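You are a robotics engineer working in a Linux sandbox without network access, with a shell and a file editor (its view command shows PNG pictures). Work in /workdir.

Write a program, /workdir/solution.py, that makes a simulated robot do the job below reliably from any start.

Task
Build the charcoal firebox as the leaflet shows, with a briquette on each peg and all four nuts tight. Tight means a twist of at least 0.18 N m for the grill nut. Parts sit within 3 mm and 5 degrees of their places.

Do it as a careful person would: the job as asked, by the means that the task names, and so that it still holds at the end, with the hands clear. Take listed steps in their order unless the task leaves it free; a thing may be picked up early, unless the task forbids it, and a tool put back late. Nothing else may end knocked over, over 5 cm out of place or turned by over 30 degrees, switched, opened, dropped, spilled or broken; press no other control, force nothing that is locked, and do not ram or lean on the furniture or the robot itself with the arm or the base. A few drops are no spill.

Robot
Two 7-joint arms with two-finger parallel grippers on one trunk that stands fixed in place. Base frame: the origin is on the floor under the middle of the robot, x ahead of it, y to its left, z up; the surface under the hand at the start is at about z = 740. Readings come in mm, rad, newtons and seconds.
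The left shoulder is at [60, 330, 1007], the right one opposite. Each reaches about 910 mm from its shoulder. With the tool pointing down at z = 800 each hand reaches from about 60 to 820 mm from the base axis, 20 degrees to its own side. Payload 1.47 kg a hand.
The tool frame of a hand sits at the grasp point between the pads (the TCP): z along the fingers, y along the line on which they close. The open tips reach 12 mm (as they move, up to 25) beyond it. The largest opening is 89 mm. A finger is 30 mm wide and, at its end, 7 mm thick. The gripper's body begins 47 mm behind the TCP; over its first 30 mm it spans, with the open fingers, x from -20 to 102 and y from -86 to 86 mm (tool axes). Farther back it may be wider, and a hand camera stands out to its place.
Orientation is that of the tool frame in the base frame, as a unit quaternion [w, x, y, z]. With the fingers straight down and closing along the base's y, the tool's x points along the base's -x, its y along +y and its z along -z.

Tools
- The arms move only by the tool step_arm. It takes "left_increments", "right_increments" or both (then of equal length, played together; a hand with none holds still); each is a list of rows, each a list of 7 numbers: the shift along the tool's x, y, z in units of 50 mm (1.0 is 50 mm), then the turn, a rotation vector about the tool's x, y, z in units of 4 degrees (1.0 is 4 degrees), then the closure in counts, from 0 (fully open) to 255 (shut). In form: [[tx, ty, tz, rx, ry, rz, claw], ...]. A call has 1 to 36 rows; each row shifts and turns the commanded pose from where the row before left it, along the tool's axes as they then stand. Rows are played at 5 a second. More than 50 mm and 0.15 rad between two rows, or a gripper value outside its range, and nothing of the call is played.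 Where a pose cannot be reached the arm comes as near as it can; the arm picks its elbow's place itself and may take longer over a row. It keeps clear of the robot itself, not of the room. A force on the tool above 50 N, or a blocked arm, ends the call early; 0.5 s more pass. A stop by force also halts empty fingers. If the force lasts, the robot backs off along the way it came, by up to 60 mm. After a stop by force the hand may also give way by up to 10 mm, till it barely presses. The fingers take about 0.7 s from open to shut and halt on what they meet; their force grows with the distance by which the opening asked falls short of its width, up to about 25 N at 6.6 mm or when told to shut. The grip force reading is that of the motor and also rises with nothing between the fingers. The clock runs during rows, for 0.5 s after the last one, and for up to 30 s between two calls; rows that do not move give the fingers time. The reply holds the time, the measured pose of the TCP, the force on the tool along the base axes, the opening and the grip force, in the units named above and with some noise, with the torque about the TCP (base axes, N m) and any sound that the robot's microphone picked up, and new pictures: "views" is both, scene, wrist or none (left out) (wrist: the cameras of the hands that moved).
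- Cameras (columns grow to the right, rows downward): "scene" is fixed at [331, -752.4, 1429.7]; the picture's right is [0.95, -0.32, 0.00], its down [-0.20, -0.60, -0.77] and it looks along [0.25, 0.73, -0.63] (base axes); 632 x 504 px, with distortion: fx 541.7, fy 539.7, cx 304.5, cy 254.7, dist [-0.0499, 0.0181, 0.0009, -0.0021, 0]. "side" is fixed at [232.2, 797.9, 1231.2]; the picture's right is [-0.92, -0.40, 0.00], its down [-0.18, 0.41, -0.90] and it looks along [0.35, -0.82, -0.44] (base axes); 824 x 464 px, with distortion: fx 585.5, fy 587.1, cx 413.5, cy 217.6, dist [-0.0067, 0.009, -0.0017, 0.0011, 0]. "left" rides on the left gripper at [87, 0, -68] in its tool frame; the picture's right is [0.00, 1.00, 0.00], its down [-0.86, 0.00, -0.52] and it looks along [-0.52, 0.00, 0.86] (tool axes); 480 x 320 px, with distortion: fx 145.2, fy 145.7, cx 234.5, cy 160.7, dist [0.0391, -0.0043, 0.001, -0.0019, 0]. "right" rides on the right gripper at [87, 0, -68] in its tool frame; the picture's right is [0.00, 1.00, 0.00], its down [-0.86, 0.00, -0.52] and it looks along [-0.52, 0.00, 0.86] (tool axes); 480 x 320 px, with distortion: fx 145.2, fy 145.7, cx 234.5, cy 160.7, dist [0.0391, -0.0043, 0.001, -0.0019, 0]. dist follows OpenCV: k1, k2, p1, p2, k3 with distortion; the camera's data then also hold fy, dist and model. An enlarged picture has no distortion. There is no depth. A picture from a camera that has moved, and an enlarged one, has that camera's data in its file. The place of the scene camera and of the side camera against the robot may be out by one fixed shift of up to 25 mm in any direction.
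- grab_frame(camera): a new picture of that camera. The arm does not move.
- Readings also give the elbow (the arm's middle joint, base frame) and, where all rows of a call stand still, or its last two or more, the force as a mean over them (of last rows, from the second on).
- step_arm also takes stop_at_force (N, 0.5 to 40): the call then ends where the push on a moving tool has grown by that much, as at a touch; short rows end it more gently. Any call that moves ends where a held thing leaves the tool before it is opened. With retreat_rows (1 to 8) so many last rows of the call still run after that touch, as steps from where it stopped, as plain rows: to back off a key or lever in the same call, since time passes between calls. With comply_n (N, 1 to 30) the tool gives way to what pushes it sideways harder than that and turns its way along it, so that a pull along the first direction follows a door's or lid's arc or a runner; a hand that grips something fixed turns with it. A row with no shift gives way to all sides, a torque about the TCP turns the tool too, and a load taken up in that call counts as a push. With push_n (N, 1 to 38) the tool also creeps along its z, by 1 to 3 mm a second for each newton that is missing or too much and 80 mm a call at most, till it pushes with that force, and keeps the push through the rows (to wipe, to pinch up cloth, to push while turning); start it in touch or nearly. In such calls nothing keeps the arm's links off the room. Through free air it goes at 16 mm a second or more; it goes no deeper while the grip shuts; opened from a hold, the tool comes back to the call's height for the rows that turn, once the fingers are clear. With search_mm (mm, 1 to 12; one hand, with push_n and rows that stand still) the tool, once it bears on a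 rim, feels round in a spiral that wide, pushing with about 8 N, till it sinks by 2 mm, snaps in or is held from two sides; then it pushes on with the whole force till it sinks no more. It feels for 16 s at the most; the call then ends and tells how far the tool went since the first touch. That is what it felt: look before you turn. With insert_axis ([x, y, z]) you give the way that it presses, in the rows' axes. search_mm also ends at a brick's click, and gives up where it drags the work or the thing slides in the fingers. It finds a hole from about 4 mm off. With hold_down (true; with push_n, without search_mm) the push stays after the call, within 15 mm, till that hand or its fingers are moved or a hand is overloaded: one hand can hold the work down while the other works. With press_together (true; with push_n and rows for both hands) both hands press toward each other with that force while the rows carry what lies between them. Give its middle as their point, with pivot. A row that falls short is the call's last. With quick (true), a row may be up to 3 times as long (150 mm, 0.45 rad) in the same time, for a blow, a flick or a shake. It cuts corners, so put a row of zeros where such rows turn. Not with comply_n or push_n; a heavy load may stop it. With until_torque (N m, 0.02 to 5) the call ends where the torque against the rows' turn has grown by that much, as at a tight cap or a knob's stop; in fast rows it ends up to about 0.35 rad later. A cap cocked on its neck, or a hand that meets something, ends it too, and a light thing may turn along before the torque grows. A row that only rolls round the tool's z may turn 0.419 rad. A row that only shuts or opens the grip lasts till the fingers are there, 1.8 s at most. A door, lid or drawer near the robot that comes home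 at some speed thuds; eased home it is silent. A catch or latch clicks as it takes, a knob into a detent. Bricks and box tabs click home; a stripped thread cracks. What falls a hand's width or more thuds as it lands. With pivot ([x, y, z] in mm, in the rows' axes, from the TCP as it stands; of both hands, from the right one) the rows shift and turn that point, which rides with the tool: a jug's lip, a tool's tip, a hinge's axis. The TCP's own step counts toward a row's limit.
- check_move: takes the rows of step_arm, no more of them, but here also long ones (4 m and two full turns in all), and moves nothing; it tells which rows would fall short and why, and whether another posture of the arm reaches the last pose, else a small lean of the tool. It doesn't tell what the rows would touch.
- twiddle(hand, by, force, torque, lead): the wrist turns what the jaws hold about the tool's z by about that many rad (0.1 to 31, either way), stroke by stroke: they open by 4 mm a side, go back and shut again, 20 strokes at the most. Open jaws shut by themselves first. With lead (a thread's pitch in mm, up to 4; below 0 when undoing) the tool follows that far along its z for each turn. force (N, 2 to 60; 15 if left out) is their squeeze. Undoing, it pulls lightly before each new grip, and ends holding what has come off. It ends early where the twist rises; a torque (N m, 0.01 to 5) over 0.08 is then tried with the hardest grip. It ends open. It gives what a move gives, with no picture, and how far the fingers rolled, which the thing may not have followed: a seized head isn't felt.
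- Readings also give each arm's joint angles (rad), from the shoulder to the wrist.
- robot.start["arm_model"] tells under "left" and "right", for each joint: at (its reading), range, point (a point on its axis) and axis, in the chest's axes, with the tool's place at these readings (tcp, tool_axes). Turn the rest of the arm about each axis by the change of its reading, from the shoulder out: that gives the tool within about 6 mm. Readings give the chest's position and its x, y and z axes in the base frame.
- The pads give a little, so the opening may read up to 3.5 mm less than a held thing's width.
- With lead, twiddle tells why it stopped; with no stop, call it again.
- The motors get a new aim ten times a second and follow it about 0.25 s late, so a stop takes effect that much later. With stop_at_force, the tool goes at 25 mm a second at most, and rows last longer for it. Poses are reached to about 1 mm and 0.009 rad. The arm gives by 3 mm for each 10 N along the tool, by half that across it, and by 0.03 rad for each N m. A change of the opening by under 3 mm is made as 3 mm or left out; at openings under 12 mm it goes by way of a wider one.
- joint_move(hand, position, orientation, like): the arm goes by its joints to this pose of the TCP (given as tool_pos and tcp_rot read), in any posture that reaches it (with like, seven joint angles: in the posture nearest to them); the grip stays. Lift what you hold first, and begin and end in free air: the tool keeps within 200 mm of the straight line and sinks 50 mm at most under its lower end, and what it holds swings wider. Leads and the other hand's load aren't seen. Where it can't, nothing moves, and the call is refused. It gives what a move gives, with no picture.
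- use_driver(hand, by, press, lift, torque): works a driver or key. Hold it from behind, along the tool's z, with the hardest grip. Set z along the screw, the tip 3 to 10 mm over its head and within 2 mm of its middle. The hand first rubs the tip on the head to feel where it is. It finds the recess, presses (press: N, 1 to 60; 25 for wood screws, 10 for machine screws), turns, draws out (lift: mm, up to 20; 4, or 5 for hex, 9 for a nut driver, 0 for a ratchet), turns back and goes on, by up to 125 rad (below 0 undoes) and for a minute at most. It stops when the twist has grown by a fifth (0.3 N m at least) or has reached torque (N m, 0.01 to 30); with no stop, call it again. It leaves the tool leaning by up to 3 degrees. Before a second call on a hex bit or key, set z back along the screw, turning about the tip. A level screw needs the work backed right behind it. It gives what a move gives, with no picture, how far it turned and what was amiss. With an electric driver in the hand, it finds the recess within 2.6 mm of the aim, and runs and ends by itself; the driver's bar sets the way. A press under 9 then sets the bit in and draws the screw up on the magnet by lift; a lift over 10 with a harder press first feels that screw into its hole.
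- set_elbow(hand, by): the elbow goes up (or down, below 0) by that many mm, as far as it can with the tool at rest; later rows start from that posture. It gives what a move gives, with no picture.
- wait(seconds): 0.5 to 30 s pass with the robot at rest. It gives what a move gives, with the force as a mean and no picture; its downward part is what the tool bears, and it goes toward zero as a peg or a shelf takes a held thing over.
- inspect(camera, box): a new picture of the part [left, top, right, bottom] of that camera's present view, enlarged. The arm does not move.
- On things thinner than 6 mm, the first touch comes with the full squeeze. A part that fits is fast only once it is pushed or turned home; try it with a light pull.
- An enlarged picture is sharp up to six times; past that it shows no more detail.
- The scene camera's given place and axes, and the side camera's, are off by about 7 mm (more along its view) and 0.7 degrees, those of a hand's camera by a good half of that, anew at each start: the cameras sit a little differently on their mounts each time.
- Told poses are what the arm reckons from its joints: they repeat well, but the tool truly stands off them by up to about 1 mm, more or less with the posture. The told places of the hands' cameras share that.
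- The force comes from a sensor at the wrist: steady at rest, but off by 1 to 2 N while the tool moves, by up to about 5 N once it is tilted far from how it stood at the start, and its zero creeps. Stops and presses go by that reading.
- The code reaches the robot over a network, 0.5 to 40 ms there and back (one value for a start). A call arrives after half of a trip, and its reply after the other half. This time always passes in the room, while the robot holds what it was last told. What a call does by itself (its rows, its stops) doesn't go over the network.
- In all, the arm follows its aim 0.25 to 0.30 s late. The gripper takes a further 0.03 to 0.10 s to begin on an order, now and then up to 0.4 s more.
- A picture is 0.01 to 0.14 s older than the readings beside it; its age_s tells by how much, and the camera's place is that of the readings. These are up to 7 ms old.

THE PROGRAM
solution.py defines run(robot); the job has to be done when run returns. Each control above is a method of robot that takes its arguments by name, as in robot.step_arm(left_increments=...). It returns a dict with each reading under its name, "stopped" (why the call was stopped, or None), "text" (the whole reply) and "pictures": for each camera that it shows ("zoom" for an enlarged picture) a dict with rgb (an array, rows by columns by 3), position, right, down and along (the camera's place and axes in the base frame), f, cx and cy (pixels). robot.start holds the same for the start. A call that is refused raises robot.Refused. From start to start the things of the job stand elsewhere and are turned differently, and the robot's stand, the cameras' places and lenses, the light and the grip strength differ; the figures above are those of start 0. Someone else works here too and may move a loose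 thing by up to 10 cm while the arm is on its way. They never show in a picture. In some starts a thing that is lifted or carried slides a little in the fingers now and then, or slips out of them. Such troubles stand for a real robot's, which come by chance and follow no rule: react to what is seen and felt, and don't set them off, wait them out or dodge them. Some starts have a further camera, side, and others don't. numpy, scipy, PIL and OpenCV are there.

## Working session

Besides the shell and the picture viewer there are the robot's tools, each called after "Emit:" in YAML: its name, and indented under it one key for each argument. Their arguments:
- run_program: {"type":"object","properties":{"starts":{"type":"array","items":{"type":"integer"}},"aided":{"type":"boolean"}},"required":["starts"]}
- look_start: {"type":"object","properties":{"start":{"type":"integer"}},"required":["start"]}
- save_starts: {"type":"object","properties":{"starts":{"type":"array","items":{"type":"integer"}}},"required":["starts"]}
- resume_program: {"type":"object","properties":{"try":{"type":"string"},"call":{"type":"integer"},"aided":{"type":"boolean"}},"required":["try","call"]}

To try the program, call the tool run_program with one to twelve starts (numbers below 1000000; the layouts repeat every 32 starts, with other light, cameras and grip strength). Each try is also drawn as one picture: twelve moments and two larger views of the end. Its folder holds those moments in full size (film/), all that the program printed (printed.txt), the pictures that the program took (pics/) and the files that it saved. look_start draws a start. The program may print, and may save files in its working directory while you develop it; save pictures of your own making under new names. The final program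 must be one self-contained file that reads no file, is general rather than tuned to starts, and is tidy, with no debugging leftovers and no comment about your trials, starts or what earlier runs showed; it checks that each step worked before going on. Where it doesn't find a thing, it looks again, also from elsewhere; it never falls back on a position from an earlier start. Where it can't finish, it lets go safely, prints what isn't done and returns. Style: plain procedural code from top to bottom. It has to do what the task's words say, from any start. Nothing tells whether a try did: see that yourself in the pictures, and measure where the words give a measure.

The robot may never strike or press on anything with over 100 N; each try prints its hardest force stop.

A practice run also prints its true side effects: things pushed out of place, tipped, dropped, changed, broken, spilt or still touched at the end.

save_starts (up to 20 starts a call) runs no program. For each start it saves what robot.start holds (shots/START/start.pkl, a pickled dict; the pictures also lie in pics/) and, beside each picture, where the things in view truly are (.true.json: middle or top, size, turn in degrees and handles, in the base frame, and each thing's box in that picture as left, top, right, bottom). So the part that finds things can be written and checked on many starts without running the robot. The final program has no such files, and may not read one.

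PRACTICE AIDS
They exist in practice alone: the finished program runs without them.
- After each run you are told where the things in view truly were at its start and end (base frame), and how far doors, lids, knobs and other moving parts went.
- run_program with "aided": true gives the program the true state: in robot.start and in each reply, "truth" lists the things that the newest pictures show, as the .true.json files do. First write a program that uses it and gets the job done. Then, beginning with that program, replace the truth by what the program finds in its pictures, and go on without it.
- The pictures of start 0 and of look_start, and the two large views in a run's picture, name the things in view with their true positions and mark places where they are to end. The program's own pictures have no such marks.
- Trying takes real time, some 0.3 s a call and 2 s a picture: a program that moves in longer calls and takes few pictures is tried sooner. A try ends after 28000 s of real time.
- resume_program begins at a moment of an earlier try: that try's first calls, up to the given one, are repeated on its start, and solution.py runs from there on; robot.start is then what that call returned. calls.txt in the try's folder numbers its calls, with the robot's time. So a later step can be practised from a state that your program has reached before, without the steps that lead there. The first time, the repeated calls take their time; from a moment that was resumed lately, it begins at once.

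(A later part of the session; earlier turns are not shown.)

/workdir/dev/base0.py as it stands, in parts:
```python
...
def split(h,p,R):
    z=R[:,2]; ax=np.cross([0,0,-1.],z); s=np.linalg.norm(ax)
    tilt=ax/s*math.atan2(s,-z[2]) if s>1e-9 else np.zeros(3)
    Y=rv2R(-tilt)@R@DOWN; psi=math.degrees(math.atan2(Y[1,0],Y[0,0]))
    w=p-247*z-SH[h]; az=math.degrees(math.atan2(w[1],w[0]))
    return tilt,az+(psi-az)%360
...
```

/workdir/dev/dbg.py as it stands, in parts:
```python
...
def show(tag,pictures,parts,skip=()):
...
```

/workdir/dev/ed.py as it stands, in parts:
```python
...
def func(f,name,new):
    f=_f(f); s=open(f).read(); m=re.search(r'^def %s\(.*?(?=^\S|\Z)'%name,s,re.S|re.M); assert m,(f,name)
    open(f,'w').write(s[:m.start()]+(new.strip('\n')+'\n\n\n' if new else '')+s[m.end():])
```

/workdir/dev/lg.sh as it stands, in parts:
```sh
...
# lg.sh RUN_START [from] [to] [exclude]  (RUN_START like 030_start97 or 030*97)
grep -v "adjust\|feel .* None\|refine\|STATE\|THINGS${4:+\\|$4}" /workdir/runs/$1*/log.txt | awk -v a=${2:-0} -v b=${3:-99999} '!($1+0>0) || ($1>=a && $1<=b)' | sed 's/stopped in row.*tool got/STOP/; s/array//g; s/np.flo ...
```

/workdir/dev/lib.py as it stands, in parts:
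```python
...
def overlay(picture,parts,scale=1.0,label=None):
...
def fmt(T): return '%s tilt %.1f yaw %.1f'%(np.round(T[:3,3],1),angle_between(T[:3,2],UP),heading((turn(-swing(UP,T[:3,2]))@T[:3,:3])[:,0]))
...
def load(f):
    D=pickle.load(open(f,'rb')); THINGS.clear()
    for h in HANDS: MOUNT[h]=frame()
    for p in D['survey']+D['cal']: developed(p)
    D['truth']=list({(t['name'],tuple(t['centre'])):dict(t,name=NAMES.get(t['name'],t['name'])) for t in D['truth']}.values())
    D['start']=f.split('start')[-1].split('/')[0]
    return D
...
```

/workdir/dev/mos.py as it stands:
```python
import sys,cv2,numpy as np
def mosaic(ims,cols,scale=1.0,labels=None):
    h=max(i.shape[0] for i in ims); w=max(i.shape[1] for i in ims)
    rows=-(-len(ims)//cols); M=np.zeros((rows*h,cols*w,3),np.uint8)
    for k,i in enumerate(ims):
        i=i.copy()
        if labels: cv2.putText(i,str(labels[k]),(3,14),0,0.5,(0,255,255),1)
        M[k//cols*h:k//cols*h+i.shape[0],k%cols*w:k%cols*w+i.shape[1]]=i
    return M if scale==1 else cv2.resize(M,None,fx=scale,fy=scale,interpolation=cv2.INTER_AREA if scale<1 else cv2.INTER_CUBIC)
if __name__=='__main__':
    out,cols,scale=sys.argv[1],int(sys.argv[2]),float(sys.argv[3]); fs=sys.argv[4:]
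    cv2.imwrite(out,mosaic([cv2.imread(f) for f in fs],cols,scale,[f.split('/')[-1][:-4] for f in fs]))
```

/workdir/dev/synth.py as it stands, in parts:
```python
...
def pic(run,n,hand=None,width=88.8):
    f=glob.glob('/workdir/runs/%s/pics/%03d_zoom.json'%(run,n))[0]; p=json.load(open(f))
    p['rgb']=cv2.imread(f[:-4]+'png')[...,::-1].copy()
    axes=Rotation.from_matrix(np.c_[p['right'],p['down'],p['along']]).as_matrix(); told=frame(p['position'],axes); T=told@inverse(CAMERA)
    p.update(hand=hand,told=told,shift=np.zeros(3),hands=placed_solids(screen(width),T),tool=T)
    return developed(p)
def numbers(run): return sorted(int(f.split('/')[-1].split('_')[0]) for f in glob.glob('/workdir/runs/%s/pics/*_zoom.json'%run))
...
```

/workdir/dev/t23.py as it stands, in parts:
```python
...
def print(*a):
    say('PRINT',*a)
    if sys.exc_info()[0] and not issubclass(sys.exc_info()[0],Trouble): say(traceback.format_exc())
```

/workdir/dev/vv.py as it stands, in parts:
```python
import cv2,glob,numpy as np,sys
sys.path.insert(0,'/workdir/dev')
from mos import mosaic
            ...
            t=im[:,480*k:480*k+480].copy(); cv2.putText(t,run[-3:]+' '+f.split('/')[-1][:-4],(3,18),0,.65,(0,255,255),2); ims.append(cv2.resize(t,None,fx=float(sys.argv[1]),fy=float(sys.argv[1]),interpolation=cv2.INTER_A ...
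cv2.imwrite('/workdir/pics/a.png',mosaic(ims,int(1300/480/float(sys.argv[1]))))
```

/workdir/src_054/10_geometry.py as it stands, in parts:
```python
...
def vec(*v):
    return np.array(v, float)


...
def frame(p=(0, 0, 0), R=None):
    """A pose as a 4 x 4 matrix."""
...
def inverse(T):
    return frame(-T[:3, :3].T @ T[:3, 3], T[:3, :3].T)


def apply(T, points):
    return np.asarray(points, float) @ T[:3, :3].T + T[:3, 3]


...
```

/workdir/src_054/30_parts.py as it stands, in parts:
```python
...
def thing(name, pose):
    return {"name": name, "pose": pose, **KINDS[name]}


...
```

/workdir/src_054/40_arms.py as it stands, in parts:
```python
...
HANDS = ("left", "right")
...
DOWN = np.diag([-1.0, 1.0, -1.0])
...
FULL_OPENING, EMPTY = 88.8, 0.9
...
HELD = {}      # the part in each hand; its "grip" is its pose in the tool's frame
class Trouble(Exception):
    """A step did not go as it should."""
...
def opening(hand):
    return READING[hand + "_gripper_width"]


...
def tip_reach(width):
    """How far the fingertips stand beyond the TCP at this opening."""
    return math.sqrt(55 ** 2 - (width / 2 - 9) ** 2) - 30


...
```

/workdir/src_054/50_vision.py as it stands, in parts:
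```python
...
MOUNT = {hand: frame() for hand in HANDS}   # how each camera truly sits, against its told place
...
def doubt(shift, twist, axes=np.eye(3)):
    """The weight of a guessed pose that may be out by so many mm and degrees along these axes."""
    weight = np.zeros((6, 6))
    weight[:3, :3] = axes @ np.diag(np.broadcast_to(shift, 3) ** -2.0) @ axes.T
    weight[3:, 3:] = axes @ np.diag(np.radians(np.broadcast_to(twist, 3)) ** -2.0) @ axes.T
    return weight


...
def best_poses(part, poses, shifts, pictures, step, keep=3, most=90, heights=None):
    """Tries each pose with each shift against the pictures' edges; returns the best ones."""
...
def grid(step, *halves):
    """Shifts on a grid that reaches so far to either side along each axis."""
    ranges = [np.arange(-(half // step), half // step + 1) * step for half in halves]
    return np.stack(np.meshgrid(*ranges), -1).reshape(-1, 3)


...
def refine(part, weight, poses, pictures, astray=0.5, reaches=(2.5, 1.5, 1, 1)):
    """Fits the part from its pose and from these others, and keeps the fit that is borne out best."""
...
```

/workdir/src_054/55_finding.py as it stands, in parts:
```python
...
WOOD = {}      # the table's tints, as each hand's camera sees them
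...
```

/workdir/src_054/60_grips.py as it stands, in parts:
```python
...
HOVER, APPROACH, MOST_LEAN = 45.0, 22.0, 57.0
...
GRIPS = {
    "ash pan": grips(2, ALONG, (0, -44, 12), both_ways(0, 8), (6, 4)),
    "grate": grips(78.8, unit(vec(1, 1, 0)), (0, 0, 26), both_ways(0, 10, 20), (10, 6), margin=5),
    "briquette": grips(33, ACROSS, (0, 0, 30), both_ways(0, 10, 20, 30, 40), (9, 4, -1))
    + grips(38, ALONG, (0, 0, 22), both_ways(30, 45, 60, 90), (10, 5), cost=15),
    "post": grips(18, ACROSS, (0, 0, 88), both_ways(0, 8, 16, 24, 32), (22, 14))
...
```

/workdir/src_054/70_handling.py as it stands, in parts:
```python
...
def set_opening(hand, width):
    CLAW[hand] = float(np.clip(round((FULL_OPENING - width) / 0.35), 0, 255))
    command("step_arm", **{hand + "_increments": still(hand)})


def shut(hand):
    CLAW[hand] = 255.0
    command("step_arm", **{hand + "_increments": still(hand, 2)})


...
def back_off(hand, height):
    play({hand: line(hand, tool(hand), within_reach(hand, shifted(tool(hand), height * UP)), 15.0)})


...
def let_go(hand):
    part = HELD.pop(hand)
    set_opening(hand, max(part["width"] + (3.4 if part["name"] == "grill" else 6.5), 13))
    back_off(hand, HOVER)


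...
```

View /workdir/runs/054_start163/film.png

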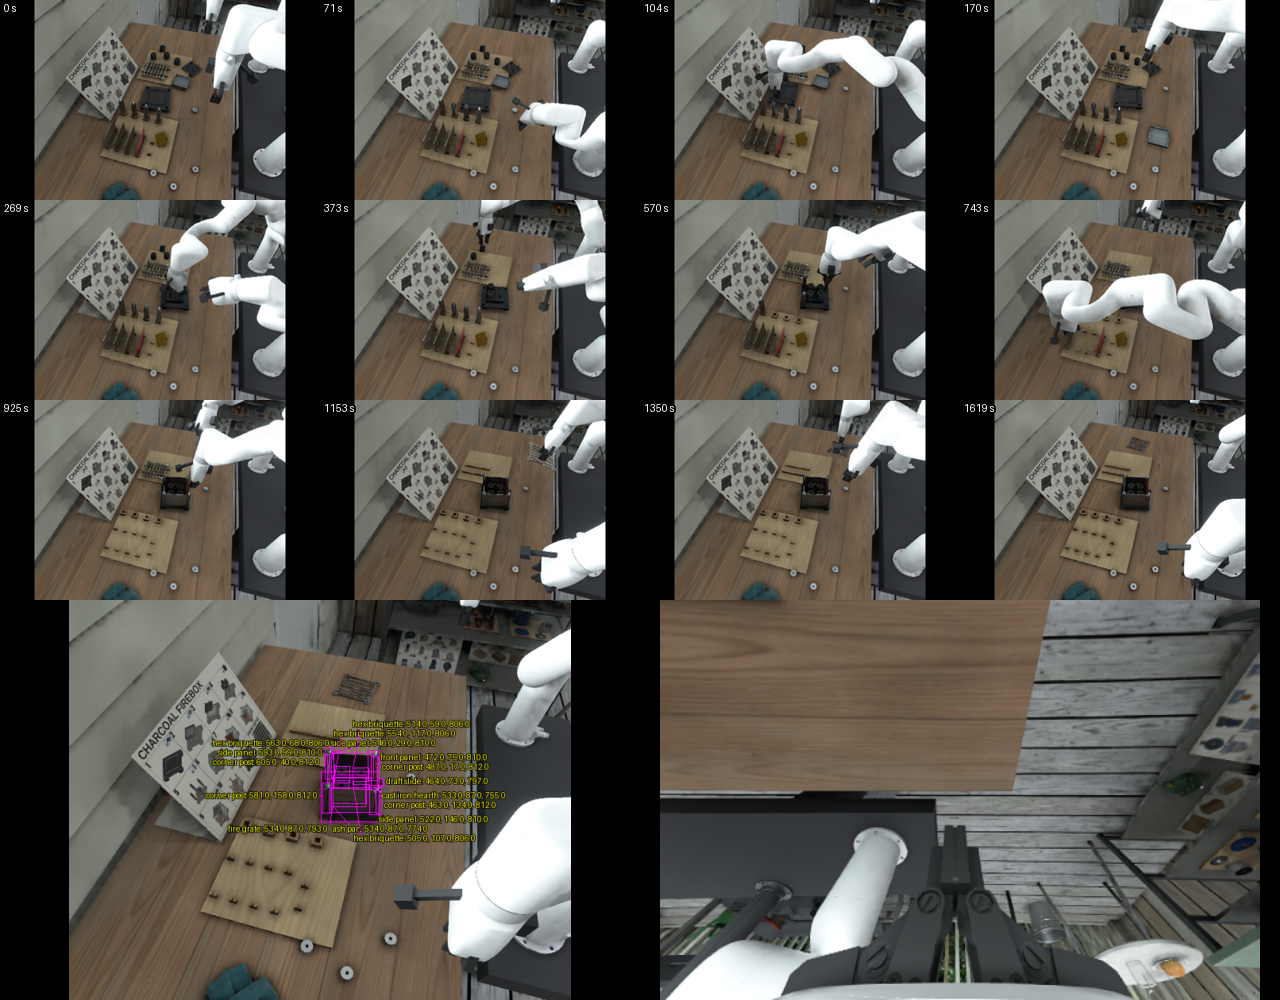

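```bash
cd /workdir; cat > dev/pk.py <<'E'
"""pk.py RUN call1 call2 ... : mosaic of the pictures taken at these inspect calls of a clean run"""
import sys,cv2,glob,numpy as np
sys.path.insert(0,'/workdir/dev')
from mos import mosaic
run=sys.argv[1]
ins=[int(l.split()[0]) for l in open('/workdir/runs/%s/calls.txt'%run) if 'inspect' in l]
fs=sorted(glob.glob('/workdir/runs/%s/pics/*zoom*.png'%run),key=lambda f:int(f.split('/')[-1].split('_')[0]))
want=[]
for a in sys.argv[2:]:
    if '-' in a: lo,hi=map(int,a.split('-')); want+=[n for n in ins if lo<=n<=hi]
    else: want.append(int(a))
ims=[]
for n in want:
    im=(255*(cv2.imread(fs[ins.index(n)])/255.)**.6).astype(np.uint8); im=cv2.resize(im,(330,int(330*im.shape[0]/im.shape[1])),interpolation=cv2.INTER_AREA)
    cv2.putText(im,str(n),(3,16),0,0.6,(0,255,255),2); ims.append(im)
print(len(ins),len(fs))
cv2.imwrite('/workdir/pics/a.png',mosaic(ims,4))
E
python dev/pk.py 054_start163 639-675; grep -n "grill" src/*.py | cut -c1-200
```

```text
288 288
src/30_parts.py:74:    "grill": kind(fourfold(prism(polygon(11.2, 16, 60, 60), 0, 4.4, "tb"), loop(polygon(5, 12, 60, 60), 4.4),
src/30_parts.py:99:         + [("front panel", frame((0, -60, 26))), ("slide", frame((0, -62.5, 32))), ("grill", frame((0, 0, 116)))]
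src/55_finding.py:109:    "grill": ([spun(LEVEL, 180, 3), leaning(spun(LEVEL, 180, 6), 7)], 130, 22),
src/55_finding.py:136:    heights, best = relief(TABLE + 19 if name == "grill" and not named("board") else TABLE), []
src/55_finding.py:236:    """The grill and the board that it lies on."""
src/55_finding.py:237:    for grill in find("grill", pictures):
src/55_finding.py:238:        guesses = [facing_robot(grill) @ frame((55, -60, 0), rot_z(a)) for a in range(-7, 8)]
src/60_grips.py:79:    "grill": grips(43.2, ALONG, (0, 0, 2.5), both_ways(0, 6, 12), (5,), margin=3.2)
src/60_grips.py:97:    "grill": [(0, spun(LEVEL, 180, 45))],
src/70_handling.py:223:    set_opening(hand, max(part["width"] + (3.4 if part["name"] == "grill" else 6.5), 13))
src/80_building.py:5:         "grill": 16, "nut": 11.6 - THREAD}
src/80_building.py:7:          "slide": "front panel", "grill": "post", "nut": "post"}
src/80_building.py:141:            return entry, guided(seat, guides) if part["name"] in ("slide", "grill", "nut") else seat
src/85_survey.py:43:    if not named("rack") or not named("grill"):
src/85_survey.py:44:        raise Trouble("the rack and the grill are not both to be seen")
```

View /workdir/pics/a.png

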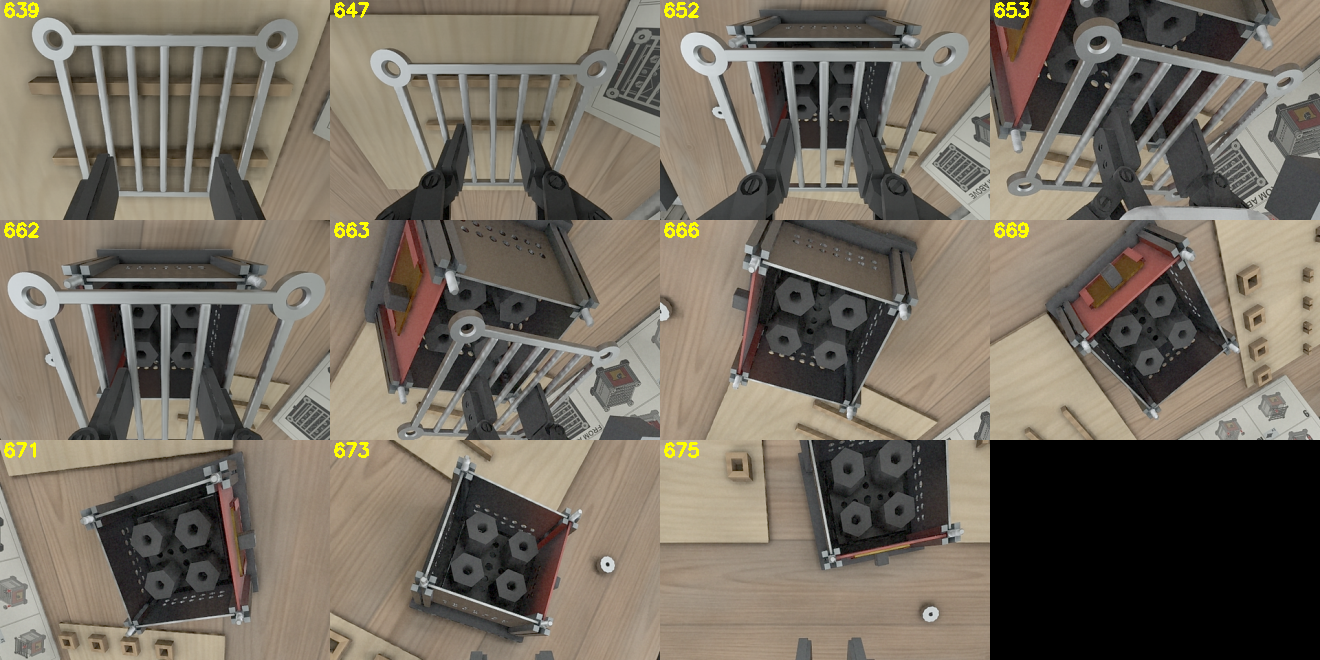

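```bash
cd /workdir; cat dev/synth.py | head -60; sed -n '/^def photo(/,/^def photo_of/p' src/50_vision.py; sed -n 74,78p src/30_parts.py; ls runs/054_start163/pics | sed -n 1,8p; cat runs/054_start163/pics/010_zoom.json | head -c 600
```

```text
from lib import *
import lib
def pic(run,n,hand=None,width=88.8):
    f=glob.glob('/workdir/runs/%s/pics/%03d_zoom.json'%(run,n))[0]; p=json.load(open(f))
    p['rgb']=cv2.imread(f[:-4]+'png')[...,::-1].copy()
    axes=Rotation.from_matrix(np.c_[p['right'],p['down'],p['along']]).as_matrix(); told=frame(p['position'],axes); T=told@inverse(CAMERA)
    p.update(hand=hand,told=told,shift=np.zeros(3),hands=placed_solids(screen(width),T),tool=T)
    return developed(p)
def numbers(run): return sorted(int(f.split('/')[-1].split('_')[0]) for f in glob.glob('/workdir/runs/%s/pics/*_zoom.json'%run))
def stock(run):
    N=numbers(run); THINGS.clear()
    for h in HANDS: MOUNT[h]=frame()
    S=[pic(run,n,HANDS[i%2]) for i,n in enumerate(N[:8])]; C=[pic(run,n,HANDS[i//3]) for i,n in enumerate(N[8:14])]
    for a,b in zip(S[::2],S[1::2]): a['hands']=b['hands']=a['hands']+b['hands']
    import s3
    for k in ('THINGS','MOUNT','WOOD','ON_TABLE'): assert getattr(s3,k) is globals()[k]
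    s3.detect(dict(survey=S,cal=C))
_IDS={id(v):(n,k) for n,m in KINDS.items() for k,v in m.items() if k in ('edges','solids','corners','cloud','shape','alike') and type(v) is not tuple or k=='shape'}
class _P(pickle.Pickler):
    def persistent_id(self,o): return _IDS.get(id(o))
def synth(run,nbuilt,x,y,yaw,call,claw=(200.,200.),drop=()):
    stock(run)
    hearth()['pose']=frame((x,y,TABLE),rot_z(wrap(yaw+90,90)-90))
    for name,place in STEPS[:nbuilt]:
        for p in loose(name): forget(p)
        sits=shifted(place,-THREAD*UP) if name=='nut' else place
        THINGS.append(dict(thing(name,hearth()['pose']@sits),place=place,sits=sits,**({'tight':True} if name=='nut' else {})))
    for p in loose(*drop): forget(p)
    _P(open('/workdir/runs/%s/state_%04d.pkl'%(run,call),'wb')).dump(dict(args=(),THINGS=THINGS,HELD={},MOUNT=MOUNT,READING={},WOOD=WOOD,CLAW=dict(zip(HANDS,claw)),ON_TABLE=ON_TABLE,count=call,lenses={h:json.load(open('/workdir/runs/%s/pics/000_%s.json'%(run,h))) for h in HANDS}))
if __name__=='__main__':
    synth('046_start149',18,536,133,163,914,drop=['nut'])
    synth('046_start151',19,560,1,-76,839,drop=['nut'])
    synth('046_start153',19,532,47,-174,881,drop=['nut'])
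    synth('046_start155',14,533,-46,176,784,drop=['slide'])
def photo(hand, box):
    picture = dict(command("inspect", camera=hand, box=[int(round(b)) for b in box])["pictures"]["zoom"])
    axes = Rotation.from_matrix(np.c_[picture["right"], picture["down"], picture["along"]]).as_matrix()
    picture.update(hand=hand, told=frame(picture["position"], axes), shift=np.zeros(3),
                   hands=[s for h in HANDS for s in placed_solids(screen(opening(h)), tool(h))])
    return developed(picture)


def developed(picture):
    picture["soft"] = cv2.GaussianBlur(np.sqrt(picture["rgb"].astype(np.float32) / 255), (0, 0), 0.8)
    picture["maps"] = {}
    return picture


def photo_of(hand, points, margin=12.0):
    "grill": kind(fourfold(prism(polygon(11.2, 16, 60, 60), 0, 4.4, "tb"), loop(polygon(5, 12, 60, 60), 4.4),
                           prism(rect(57.1, 62.9, -49, 49), 0, 4.4, "tb")),
                  *[round_bar(y) for y in (-38, -19, 0, 19, 38)], colour="light", alike=HALF_TURN, spacing=4.0),
    "nut": kind(prism(polygon(12.8, 24), 4, 14), prism(polygon(8.1, 12), 0, 4, "sb"), loop(polygon(3.6, 12), 14),
                loop(polygon(4.2, 12), 0, -UP), loop(polygon(8.4, 12), 4, -UP),
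000_left.json
000_left.png
000_right.json
000_right.png
000_scene.json
000_scene.png
000_side.json
000_side.png
{"position": [728.0, 179.9, 1137.4], "right": [-0.0038, -1.0, -0.0075], "down": [-0.9642, 0.0017, 0.265], "along": [-0.265, 0.0082, -0.9642], "f": 296.9, "cx": 237.9, "cy": 250.2, "age_s": 0.028}
```

```bash
cd /workdir; cat > /tmp/g.py <<'E'
import sys; sys.path.insert(0,'/workdir/dev')
from synth import *
def kth(run,call):
    ins=[int(l.split()[0]) for l in open('/workdir/runs/%s/calls.txt'%run) if 'inspect' in l]
    return numbers(run)[ins.index(call)]
for h in HANDS: MOUNT[h]=frame()
WOOD.update(left=vec(0.2,0.05),right=vec(0.2,0.05))
run='054_start163'; ims=[]
way=GRIPS['grill'][0]
for call in (647,652,662):
    p=pic(run,kth(run,call),'right',43.2 if call<660 else 46.6); T=p['tool']
    g=thing('grill',T@inverse(way['holding'])); best=None
    for w in GRIPS['grill'][:10]:
        g['pose']=T@inverse(w['holding'])
        poses=best_poses(g,[g['pose']],grid(2,16,6,24)@T[:3,:3].T,[p],2.0)
        s=refine(g,doubt(3,3),poses,[p])
        if best is None or s>best[0]: best=(s,g['pose'].copy())
    g['pose']=best[1]; G=inverse(T)@best[1]
    print(call,round(best[0],2),'tool',fmt(T@frame(R=DOWN)),'grill in tool',np.round(apply(G,vec(0,0,2.5)),1),np.round(G[:3,2],3),'grill',fmt(best[1]),'tip',round(tip_reach(43.2),1))
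    ims.append(overlay(p,[g]))
show(ims)
E
python /tmp/g.py 2>&1 | grep -v refine | tail; grep -h -A14 "plan grill" runs/04[25]_start1[23]*/log.txt | grep " grip \|shut" | cut -c1-100 | head -50 | awk '{$1="";$2=""; printf "%s |", $0} NR%3==0{print ""}'
```

```text
647 0.67 tool [691.6 -96.1 832.1] tilt 0.1 yaw -89.9 grill in tool [ 4.   0.9 13. ] [ 0.  0. -1.] grill [692.5 -92.1 816.7] tilt 0.1 yaw 90.0 tip 23.5
652 0.72 tool [533.8  86.2 917.5] tilt 0.6 yaw -78.4 grill in tool [ 3.9  0.8 13. ] [ 0. -0. -1.] grill [533.9  90.2 902. ] tilt 0.8 yaw -78.5 tip 23.5
662 0.7 tool [535.3  86.2 921.6] tilt 0.7 yaw -78.5 grill in tool [ 3.8  0.8 12.6] [ 0.01 -0.   -1.  ] grill [535.3  90.3 906.5] tilt 0.4 yaw 101.5 tip 23.5
  shut 42.8 43.2 |  grip [0. 0.1 0.7] [ 0.2 -0.1 0.2] 0.57 |  shut 42.8 43.2 |
  grip [ 0.4 -0.1 -0.2] [ 0.1 -0.1 0.2] 0.64 |  shut 42.7 43.2 |  grip [ 0.7 -0.2 -0.2] [0.1 0.3 0. ] 0.63 |
  shut 42.7 43.2 |  grip [-0.3 -0.2 1.2] [ 0.1 -0.2 -0.1] 0.64 |  shut 43.2 43.2 |
  grip [-0.5 -0.4 0.5] [ 0.2 0.1 -0.1] 0.63 |  shut 42.8 43.2 |  grip [ 0.5 -0.2 0. ] [-0.1 -0.1 0. ] 0.6 |
  shut 42.8 43.2 |  grip [ 0.1 -0.1 0.5] [ 0.3 0.2 -0.1] 0.64 |  shut 42.8 43.2 |
  grip [-0.5 0.2 0. ] [0.1 0. 0. ] 0.63 |  shut 42.9 43.2 |  grip [0.3 0.1 0. ] [ 0.1 -0.2 -0.1] 0.6 |
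  shut 42.8 43.2 |  grip [-0.1 -0.4 0.2] [-0. -0.3 -0. ] 0.61 |  shut 42.9 43.2 |
  grip [-0.5 0.2 0.1] [-0.1 -0.3 0. ] 0.59 |  shut 42.9 43.2 |  grip [-0.2 0.1 -0. ] [ 0. 0.2 -0.1] 0.58 |
  shut 42.8 43.2 |  grip [ 0.2 -0.1 0.9] [0.4 0.1 0. ] 0.62 |  shut 42.8 43.2 |
  grip [-0.7 0.3 1.1] [-0.2 0.3 0.1] 0.6 |  shut 42.9 43.2 |  shut 42.8 43.2 |
  grip [ 0.1 -0.2 0.8] [-0.2 -0.3 0.1] 0.57 |  shut 42.9 43.2 |  shut 42.7 43.2 |
  grip [ 0.6 -0.2 0.2] [ 0. 0. -0.] 0.63 |  shut 42.9 43.2 |  grip [-1.3 0.1 0.9] [0.6 0.2 0. ] 0.57 |
```

```bash
cd /workdir; cat >> /tmp/g.py <<'E'
out=[]
for call in (652,662,653,663):
    f='/workdir/runs/%s/pics/%03d_zoom.png'%(run,kth(run,call)); im=(255*(cv2.imread(f)/255.)**.5).astype(np.uint8); print(im.shape, json.load(open(f[:-3]+'json'))['f'])
    im=cv2.resize(im,None,fx=1.35,fy=1.35,interpolation=cv2.INTER_CUBIC); cv2.putText(im,str(call),(3,16),0,0.6,(0,255,255),2); out.append(im)
from mos import mosaic
cv2.imwrite('/workdir/pics/a.png',mosaic(out,2))
E
python /tmp/g.py 2>&1 | grep -v refine | tail -4; grep -n "grill" runs/035_start117/log.txt | sed -n 1,12p | cut -c1-160
```

```text
(320, 480, 3) 230.6
(320, 480, 3) 254.4
(320, 480, 3) 751.7
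(320, 480, 3) 561.4
16:  27   43.2 find grill 0.26 0.1 [589.6 -71.7 759. ] tilt 0.0 yaw 90.0
17:  27   43.2 find grill 0.82 0.75 [739.9 -95.2 759.3] tilt 0.0 yaw 90.0
34:  27   43.2 THINGS [('leaflet', [994, 118, 870]), ('cloth', [647, 665, 778]), ('hearth', [673, 108, 755]), ('rack', [694, 355, 752]), ("slide's stand", [635,
1503:1205 1920.8 STEP 15 grill
1504:1205 1920.8 STATE advance grill
1505:1209 1930.4 there grill 0.78 0.42
1506:1209 1930.4 refit grill [0.78, 0.78, 0.78, 0.78] [0.3 0.1 1.7] [740.3 -94.6 760.7] tilt 0.0 yaw 90.0
1507:1209 1930.4 plan grill right 13.2 49.6 [740.3 -98.5 781.3] tilt 12.0 yaw -90.0 hearth [537.4 116.5 877.9] tilt 11.9 yaw -110.8
1509:1213 1936.9 refine grill [(0.79, 0.0), (0.79, 0.0)]
1517:1220 1946.3 refine grill [(0.62, 0.0), (0.63, 0.0), (0.49, 1.7), (0.34, 1.6)]
1521:1226 1957.0 refine grill [(0.69, 0.0), (0.69, 0.1), (0.56, 1.6), (0.62, 0.9)]
1528:1226 1957.0 refine grill [(0.69, 0.0), (0.69, 0.1), (0.69, 0.0), (0.69, 0.1)]
```

View /workdir/pics/a.png

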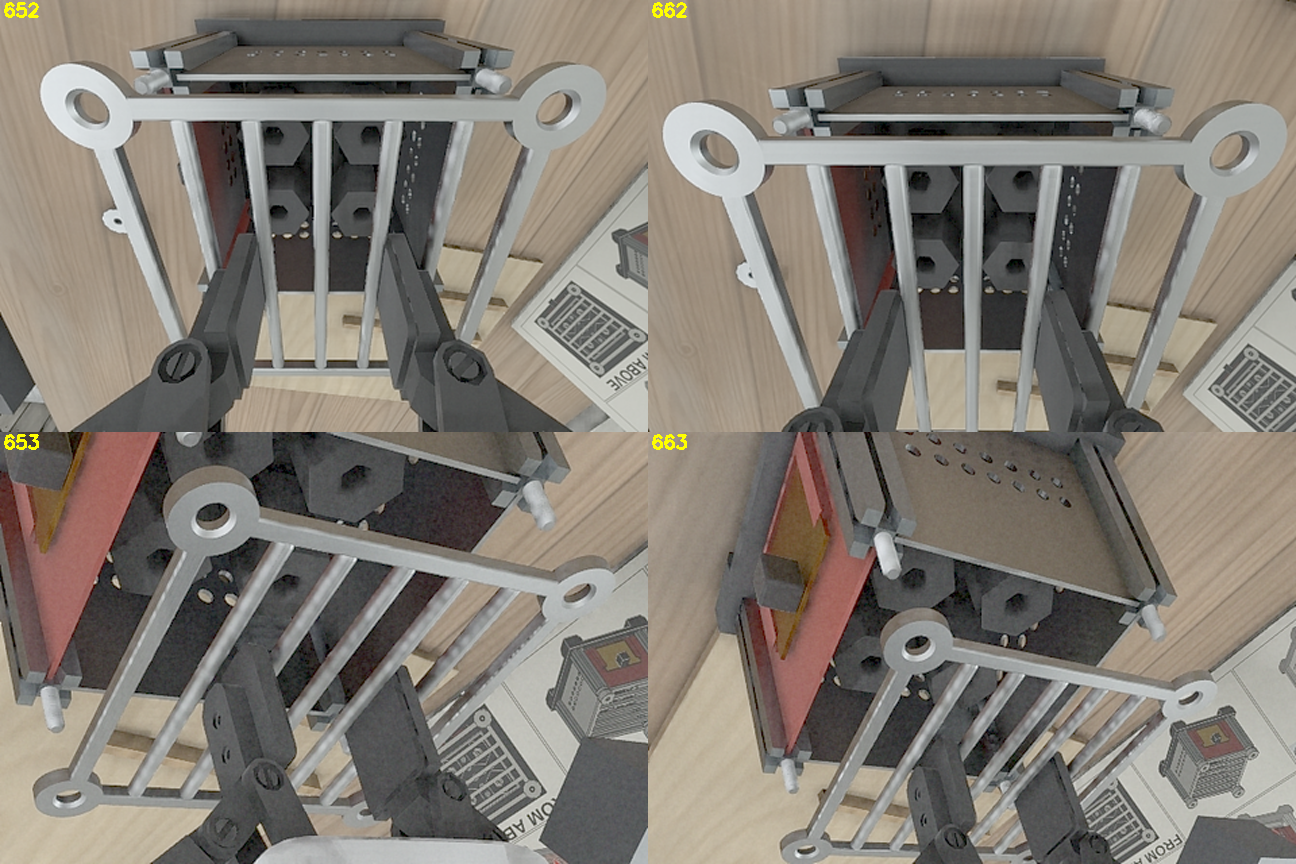

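```bash
cd /workdir; sed -i "s/^for h in HANDS: MOUNT\[h\]=frame()/stock('054_start163'); print([fmt(m) for m in MOUNT.values()])/; /^WOOD.update/d" /tmp/g.py; sed -i '/^out=\[\]/,$d' /tmp/g.py; cat >> /tmp/g.py <<'E'
for call in (635,639,647,652,662):
    p=pic(run,kth(run,call),'right'); print(call,fmt(p['tool']@frame(R=DOWN)))
E
python /tmp/g.py 2>&1 | grep -v "refine\|find\|near\|there" | tail -11 | cut -c1-220
```

```text
['[-2.9 -1.1 -3.3] tilt 0.1 yaw 0.5', '[-1.1 -1.5  7.4] tilt 0.1 yaw -0.3']
647 0.68 tool [691.6 -96.1 832.1] tilt 0.1 yaw -89.9 grill in tool [ 1.6 -0.1 20.1] [-0.    0.01 -1.  ] grill [691.5 -94.5 809.6] tilt 0.4 yaw 90.2 tip 23.5
652 0.72 tool [533.8  86.2 917.5] tilt 0.6 yaw -78.4 grill in tool [ 1.5 -0.2 20.2] [ 0.  0. -1.] grill [533.5  87.5 894.8] tilt 0.6 yaw -78.2 tip 23.5
662 0.7 tool [535.3  86.2 921.6] tilt 0.7 yaw -78.5 grill in tool [ 1.4 -0.2 19.9] [ 0.01  0.   -1.  ] grill [534.7  87.8 899.2] tilt 0.3 yaw 101.7 tip 23.5
635 [ 640.9 -100.9  945.2] tilt 15.8 yaw -85.5
639 [691.3 -96.8 828.2] tilt 0.2 yaw -89.9
647 [691.6 -96.1 832.1] tilt 0.1 yaw -89.9
652 [533.8  86.2 917.5] tilt 0.6 yaw -78.4
662 [535.3  86.2 921.6] tilt 0.7 yaw -78.5
```

```bash
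cd /workdir; cat > /tmp/h.py <<'E'
import sys; sys.path.insert(0,'/workdir/dev')
from synth import *
def kth(run,call):
    ins=[int(l.split()[0]) for l in open('/workdir/runs/%s/calls.txt'%run) if 'inspect' in l]
    return numbers(run)[ins.index(call)]
out=[]
for run,call in [('054_start163',c) for c in (639,652,662)]:
    f='/workdir/runs/%s/pics/%03d_zoom.png'%(run,kth(run,call)); im=(255*(cv2.imread(f)/255.)**.45).astype(np.uint8); J=json.load(open(f[:-3]+'json'))
    F=1300; M=np.array([[F/J['f'],0,600-J['cx']*F/J['f']],[0,F/J['f'],-170-J['cy']*F/J['f']]])
    w=cv2.warpAffine(im,M,(1200,400),flags=cv2.INTER_CUBIC); cv2.putText(w,str(call),(3,16),0,0.6,(0,255,255),2); out.append(w)
cv2.imwrite('/workdir/pics/a.png',np.vstack(out))
E
python /tmp/h.py
```

```text
(no output)
```

View /workdir/pics/a.png

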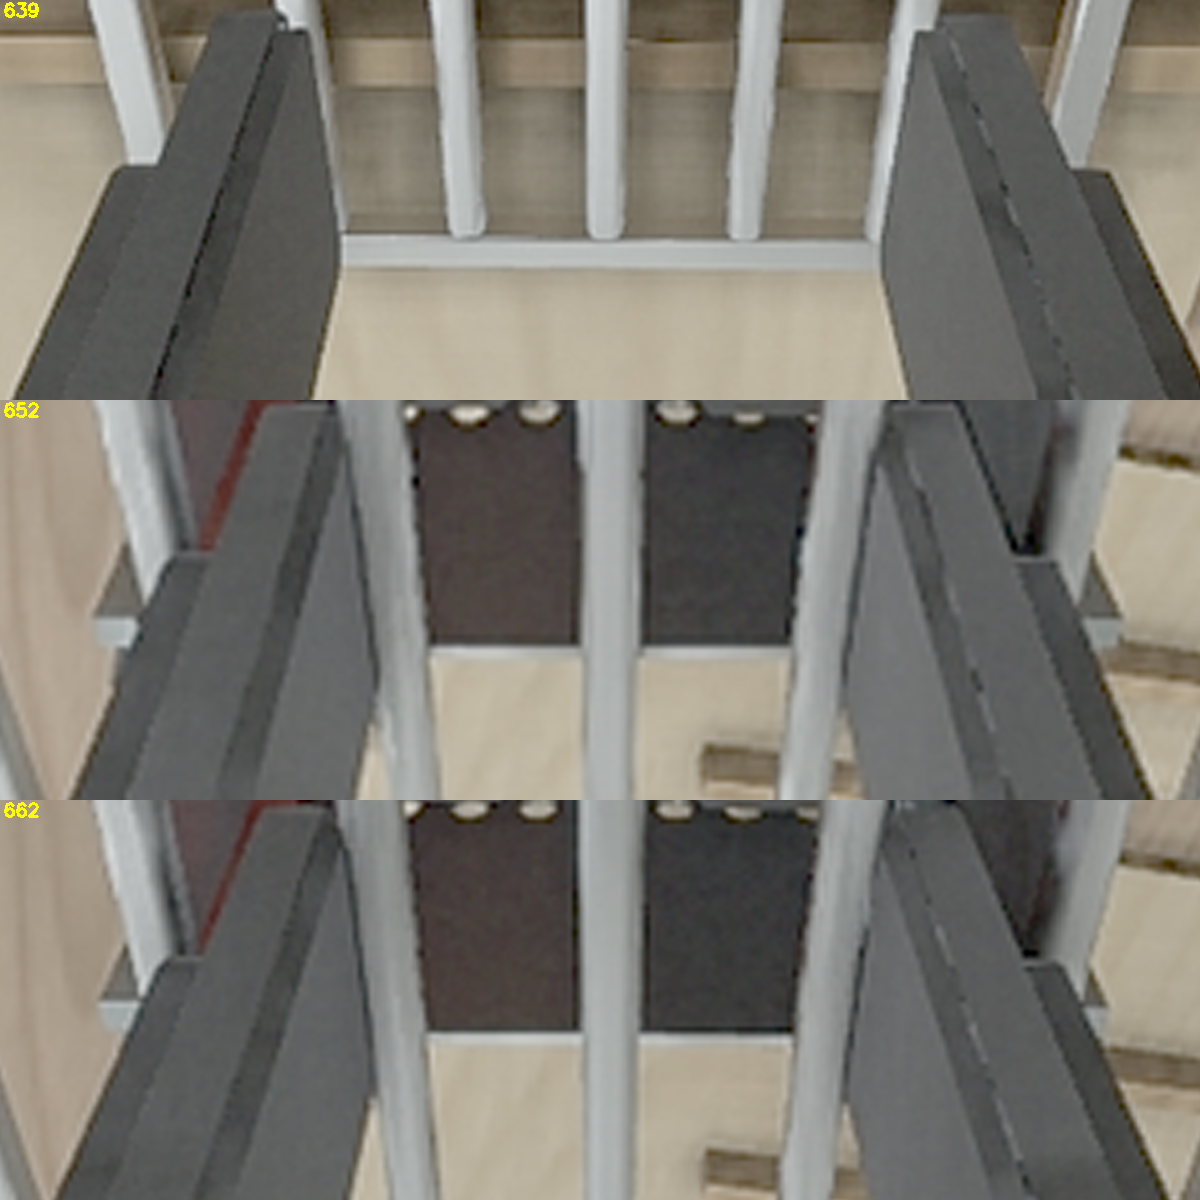

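```bash
cd /workdir; cat > /tmp/o.py <<'E'
import sys; sys.path.insert(0,'/workdir/dev')
from lib import *
import lib,collections
U=[v for k,v in vars(lib).items() if isinstance(v,type) and issubclass(v,pickle.Unpickler)][0]
rows=collections.defaultdict(list)
for f in glob.glob('runs/04[25]_start*/state_*.pkl'):
    try: D=U(open(f,'rb')).load()
    except Exception as e: continue
    for h in HANDS:
        if h in D['HELD']: continue
        c=D['CLAW'][h]; rows[int(c)].append((D['READING'][h+'_gripper_width']-(88.8-.35*c),f[5:17],h))
for c in sorted(rows):
    v=np.array([r[0] for r in rows[c]]); print(c,round(88.8-.35*c,1),len(v),np.round([v.min(),np.median(v),v.max()],1))
print(sorted(set((round(r[0],1),r[1],r[2]) for r in rows[121])))
E
python /tmp/o.py | cut -c1-1200
```

```text
0 88.8 154 [-0.1  0.   0.1]
10 85.3 28 [-0.6 -0.2  0.7]
52 70.6 31 [0.1 0.6 0.7]
82 60.1 89 [-0.3 -0.1  0.7]
119 47.1 2 [0.1 0.1 0.1]
121 46.5 103 [-0.2 -0.1  0.3]
127 44.4 63 [0.1 0.5 0.8]
141 39.5 304 [-0.2  0.5  0.6]
147 37.4 1 [1. 1. 1.]
151 36.0 137 [-0.9 -0.2  2.1]
162 32.1 116 [-0.3  0.3  0.8]
184 24.4 107 [-0.1 -0.   0.1]
195 20.5 77 [0.6 0.7 0.8]
202 18.1 7 [0.2 0.8 0.8]
213 14.2 1 [0.4 0.4 0.4]
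217 12.9 181 [-0.2 -0.1  0. ]
255 -0.5 25 [0.5 0.5 0.5]
[(-0.2, '042_start123', 'right'), (-0.2, '042_start124', 'right'), (-0.2, '042_start128', 'right'), (-0.2, '042_start131', 'right'), (-0.2, '045_start137', 'right'), (-0.1, '042_start120', 'right'), (-0.1, '042_start121', 'right'), (-0.1, '042_start125', 'right'), (-0.1, '042_start126', 'right'), (-0.1, '042_start127', 'right'), (-0.1, '042_start129', 'right'), (-0.1, '042_start130', 'right'), (-0.1, '045_start132', 'right'), (-0.1, '045_start133', 'right'), (-0.1, '045_start134', 'right'), (-0.1, '045_start136', 'right'), (-0.1, '045_start140', 'right'), (-0.1, '045_start142', 'right'), (-0.1, '045_start143', 'right'), (0.0, '042_start122', 'right'), (0.0, '045_start135', 'right'), (0.0, '045_start138', 'right'), (0.0, '045_start139', 'right'), (0.0, '045_start141', 'right'), (0.3, '042_start131', 'right')]
```

```bash
cd /workdir; awk '$1>=1209 && $1<=1245' runs/035_start117/log.txt | grep -v "STATE\|THINGS\|refine\|adjust" | sed 's/stopped in row.*tool got/STOP/' | cut -c1-170 | head -32; ls runs/035_start117/v12[23]*
```

```text
1209 1930.4 there grill 0.78 0.42
1209 1930.4 refit grill [0.78, 0.78, 0.78, 0.78] [0.3 0.1 1.7] [740.3 -94.6 760.7] tilt 0.0 yaw 90.0
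1209 1930.4 plan grill right 13.2 49.6 [740.3 -98.5 781.3] tilt 12.0 yaw -90.0 hearth [537.4 116.5 877.9] tilt 11.9 yaw -110.8
1212 1936.9 feel right None [-0.5 -0.2  1.2] [0.  1.1 0.6]
1213 1936.9 last look 0.8 [0.1 0. ]
1214 1938.4 feel right None [ 0.5 -0.2 -0.7] [0.1 0.9 0.9]
1215 1940.2 feel right None [ 0.  -0.5 -0.1] [0.  1.1 1. ]
1216 1941.4 feel right None [0.2 0.3 0.6] [0.1 1.  0.8]
1217 1943.1 shut 42.8 43.2
1220 1946.3 grip [-0.4  0.6  0.1] [0.2 0.1 0.1] 0.62
1220 1946.3 room 23.5 106
1223 1953.9 feel right None [ 0.4 -0.7 -0.7] [ 0.1  1.2 -1.7]
1226 1957.0 grip [-0.2 -0.1  0.2] [-0.  -0.2 -0.1] 0.69
1226 1957.0 build [1.53 0.11] 0.61 [0.48, 0.69, 0.63, 0.73, 0.68] [-0.  -0.1 -0. ] [array([ 0.2, -0.2, -0.2]), array([ 0.3,  0.1, -0.3]), array([-0.3, -0.9,  0. ]), array
1226 1957.0 room 23.7 105
1227 1962.8 feel right None [-0.3  0.4 -0.9] [ 0.   1.3 -1.8]
1228 1963.6 feel right None [ 0.  -0.5  0.9] [ 0.1  1.  -1.8]
1229 1964.3 feel right None [ 0.2 -0.7 -0.3] [-0.1  1.  -1.8]
1230 1965.1 feel right None [ 0.3  1.1 -0.1] [ 0.3  1.3 -1.9]
1231 1965.9 feel right None [-0.3  0.2  0.2] [ 0.2  1.3 -1.7]
1232 1968.3 feel right None [0.2 0.1 2. ] [0.4 1.6 2.4]
1232 1968.3 peck [0. 0.] 0.0 -4.8
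1233 1969.3 feel right None [0.2 0.3 3.4] [-0.3  0.5  7.2]
1234 1971.5 feel right STOP [0.3 0.4 9.1] [ 0.1  1.1 -0.3]
1234 1971.5 short 7.3
1235 1973.0 feel right None [-0.1 -0.6 -0.7] [ 0.1  1.  -1.9]
1235 1973.0 room 23.7 105
1238 1979.3 feel right None [-0.5 -0.2 -0.5] [ 0.2  1.  -1.5]
1241 1982.3 grip [ 0.8 -0.2 -0.2] [ 1.7 -5.2  0.3] 0.69
1241 1982.3 build [0.33 0.16] 0.62 [0.57, 0.69, 0.65, 0.72, 0.69] [-0.  -0.   0.2] [array([ 0.1, -0.2,  0. ]), array([ 0.3,  0. , -0.2]), array([-0.3, -1.1,  0.2]), array
1241 1982.3 room 21.4 130
1242 1987.7 feel right None [ 0.2 -0.1 -0.1] [ 0.3  1.2 -1.8]
runs/035_start117/v1220_grip.jpg
runs/035_start117/v1226_build.jpg
runs/035_start117/v1226_grip.jpg
```

```bash
cd /workdir; awk '$1>=1245' runs/035_start117/log.txt | grep -v "STATE\|THINGS\|refine\|adjust\|feel.*None" | sed 's/stopped in row.*tool got/STOP/' | cut -c1-150 | head -40; echo; grep -h -A40 "plan grill" runs/045_start13[2-6]/log.txt | grep "short\|peck\|feel.*stop" | sed 's/stopped in row.*tool got/STOP/' | cut -c1-100 | head -16
```

```text
1246 1992.6 feel right STOP [ 0.4 -0.   3.2] [ 0.4  1.1 -0.7]
1246 1992.6 peck [0. 0.] 0.0 -3.5
1246 1992.6 short 12.5
1253 2002.7 firebox 0.63 [537.9 120.5 740.3] tilt 0.1 yaw -110.9 [1.2 0.1]
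1253 2002.7 room 21.4 131
1259 2020.2 grip [-0.3  0.4 -0.4] [ 0.1 -0.4  0.1] 0.7
1259 2020.2 build [1.02 0.09] 0.62 [0.59, 0.67, 0.63, 0.75, 0.7] [ 0.  -0.1 -0. ] [array([ 0.8, -0.5,  0. ]), array([ 0.3, -0.1, -0.3]), array([-0.3, 
1259 2020.2 room 21.4 133
1265 2031.8 feel right STOP [0.1 0.1 4.4] [ 0.3  1.  -0.4]
1265 2031.8 peck [0. 0.] 0.0 -2.5
1265 2031.8 short 13.5
1266 2033.2 PRINT Trying again, as the grill would not go in.
1268 2035.6 grip [-0.  -0.1 -0.1] [ 0.2 -0.2 -0. ] 0.71
1271 2040.6 grip [0.4 0.1 0.2] [-0.1 -0.2  0.1] 0.66
1273 2043.7 feel right STOP [-0.5  0.4  2.1] [ 0.2  1.3 -1.7]
1280 2055.8 there grill 0.11 0.42
1280 2055.8 refit grill [0.11, 0.11, 0.11, 0.11] [ 4.4 -3.7 -3.5] [ 408.9 -183.4  744.8] tilt 1.3 yaw -110.5
1280 2055.8 PRINT Looking again, as the grill is not where it was.
1287 2065.3 look around grill [ 404.46 -179.61  750.84]
1287 2065.3 find grill 0.25 0.51 [253.2  23.6 740.1] tilt 0.0 yaw 94.8
1287 2065.3 there grill 0.25 0.41
1287 2065.3 find grill 0.25 0.64 [ 250.4 -235.   740.2] tilt 0.0 yaw 92.0
1287 2065.3 there grill 0.25 0.39
1287 2065.3 find grill 0.25 0.08 [ 230.8 -392.3  740.1] tilt 0.0 yaw 90.0
1287 2065.3 find grill 0.15 0.1 [ 382.7 -388.5  740.1] tilt 0.0 yaw 84.0
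1287 2065.3 find grill 0.22 0.67 [323.3  78.9 740.1] tilt 0.0 yaw 89.0
1287 2065.3 there grill 0.22 0.39
1287 2065.3 find grill 0.23 0.45 [ 403.6 -177.3  740. ] tilt 0.0 yaw 89.7
1287 2065.3 there grill 0.23 0.42
1299 2085.7 look everywhere grill
1299 2085.7 firebox 0.57 [538.8 120.6 740.4] tilt 0.1 yaw -110.9 [0.5 0.1]
1299 2085.7 board rack 0.72 [0.2 0. ]
1299 2085.7 board board 0.55 [0.5 0.1]
1299 2085.7 there nut 0.69 0.42
1299 2085.7 refit nut [0.69, 0.69, 0.69, 0.68, 0.69] [-0.9 -0.4  0.2] [567.3 503.9 741.4] tilt 0.5 yaw 1.5
1299 2085.7 there nut 0.73 0.42
1299 2085.7 refit nut [0.72, 0.72, 0.72, 0.73, 0.73] [-1.1 -0.1  0.7] [499.9 422.6 740.4] tilt 1.9 yaw -0.9
1299 2085.7 there nut 0.76 0.42
1299 2085.7 refit nut [0.72, 0.74, 0.74, 0.76, 0.74] [-1.6  0.1 -0. ] [482.2 505.3 737. ] tilt 0.0 yaw -0.2
1299 2085.7 there nut 0.68 0.42

 614  950.6 peck [0. 0.] 0.0 -6.9
 616  953.8 feel right STOP [-0.4 -0.1  2.9] [ 0.6  0.2 -2.5]
 616  953.8 short 1.0
 642  992.0 peck [0. 0.] 0.0 -6.3
 644  994.7 short 0.2
 699 1082.5 peck [0. 0.] 0.0 -6.7
 603  931.0 peck [0. 0.] 0.0 -6.9
 605  933.8 short 0.4
```

```bash
cd /workdir; python - <<'E'
import sys; sys.path.insert(0,'dev')
from ed import *
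func('70','let_go','''def let_go(hand):
    """Opens the fingers and lifts them clear; as they stand between the grill's bars, they feel whether it stayed."""
    part = HELD.pop(hand)
    set_opening(hand, max(part["width"] + 6.5, 13))
    back_off(hand, HOVER)
    if part["name"] == "grill":
        shut(hand)
        if opening(hand) > EMPTY:
            HELD[hand] = part
            raise Trouble("the grill came up with the fingers")
''')
E
sed -n '/^def let_go/,/^def drag_clear/p' src/70_handling.py; awk '$1>=690 && $1<=860{printf "%s:%d:%s ", $1,$2,substr($4,1,4)}' runs/054_start164/calls.txt | fold -w 220
```

```text
def let_go(hand):
    """Opens the fingers and lifts them clear; as they stand between the grill's bars, they feel whether it stayed."""
    part = HELD.pop(hand)
    set_opening(hand, max(part["width"] + 6.5, 13))
    back_off(hand, HOVER)
    if part["name"] == "grill":
        shut(hand)
        if opening(hand) > EMPTY:
            HELD[hand] = part
            raise Trouble("the grill came up with the fingers")


def drag_clear(part):
690:1263:step 691:1265:step 692:1266:step 693:1266:insp 694:1266:insp 695:1270:step 696:1272:step 697:1273:step 698:1274:step 699:1274:insp 700:1275:step 701:1277:step 702:1278:step 703:1330:twid 704:1382:twid 705:1437:t
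wid 706:1450:twid 707:1451:step 708:1454:step 709:1454:insp 710:1462:step 711:1462:insp 712:1468:step 713:1468:insp 714:1471:step 715:1471:insp 716:1473:step 717:1475:step 718:1476:step 719:1476:insp 720:1477:step 721:14
79:step 722:1480:step 723:1482:step 724:1484:step 725:1485:step 726:1485:insp 727:1486:set_ 728:1489:step 729:1491:step 730:1494:step 731:1494:insp 732:1494:insp 733:1498:step 734:1499:step 735:1500:step 736:1501:step 73
7:1503:step 738:1504:step 739:1506:step 740:1507:step 741:1507:insp 742:1507:insp 743:1512:step 744:1514:step 745:1515:step 746:1517:step 747:1517:insp 748:1518:step 749:1520:step 750:1521:step 751:1572:twid 752:1623:twi
d 753:1677:twid 754:1690:twid 755:1691:step 756:1696:step 757:1696:insp 758:1703:step 759:1703:insp 760:1711:step 761:1711:insp 762:1713:step 763:1713:insp 764:1715:step 765:1717:step 766:1718:step 767:1719:insp 768:1720
:step 769:1722:step 770:1723:step 771:1724:step 772:1726:step 773:1727:step 774:1727:insp 775:1730:step 776:1731:wait 777:1733:set_ 778:1734:step 779:1734:insp 780:1736:step 781:1736:insp 782:1737:set_ 783:1738:step 784:
1738:insp 785:1770:step 786:1770:insp 787:1771:set_ 788:1774:step 789:1774:insp 790:1805:step 791:1809:step 792:1810:step 793:1811:step 794:1812:step 795:1817:step 796:1822:step 797:1823:step 798:1835:step 799:1835:insp 
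800:1838:step 801:1838:insp 802:1846:step 803:1846:insp 804:1847:set_ 805:1849:step 806:1849:insp 807:1850:step 808:1850:insp 809:1882:step 810:1882:insp 811:1884:step 812:1884:insp 813:1907:step 814:1909:step 815:1910:s
tep 816:1911:step 817:1916:step 818:1917:step 819:1950:step 820:1950:insp 821:1953:step 822:1953:insp 823:1984:step 824:1986:step 825:1988:join 826:1992:step 827:1993:step 828:1994:step 829:1998:step 830:2004:step 831:20
05:step 832:2008:step 833:2008:insp 834:2008:insp 835:2011:step 836:2011:insp 837:2011:insp 838:2014:step 839:2014:insp 840:2014:insp 841:2016:step 842:2016:insp 843:2016:insp 844:2048:step 845:2048:insp 846:2051:step 84
7:2051:insp 848:2082:step 849:2084:step 850:2086:step 851:2087:step 852:2092:step 853:2097:step 854:2098:step 855:2113:step 856:2113:insp 857:2115:step 858:2115:insp 859:2123:step 860:2123:insp 
```

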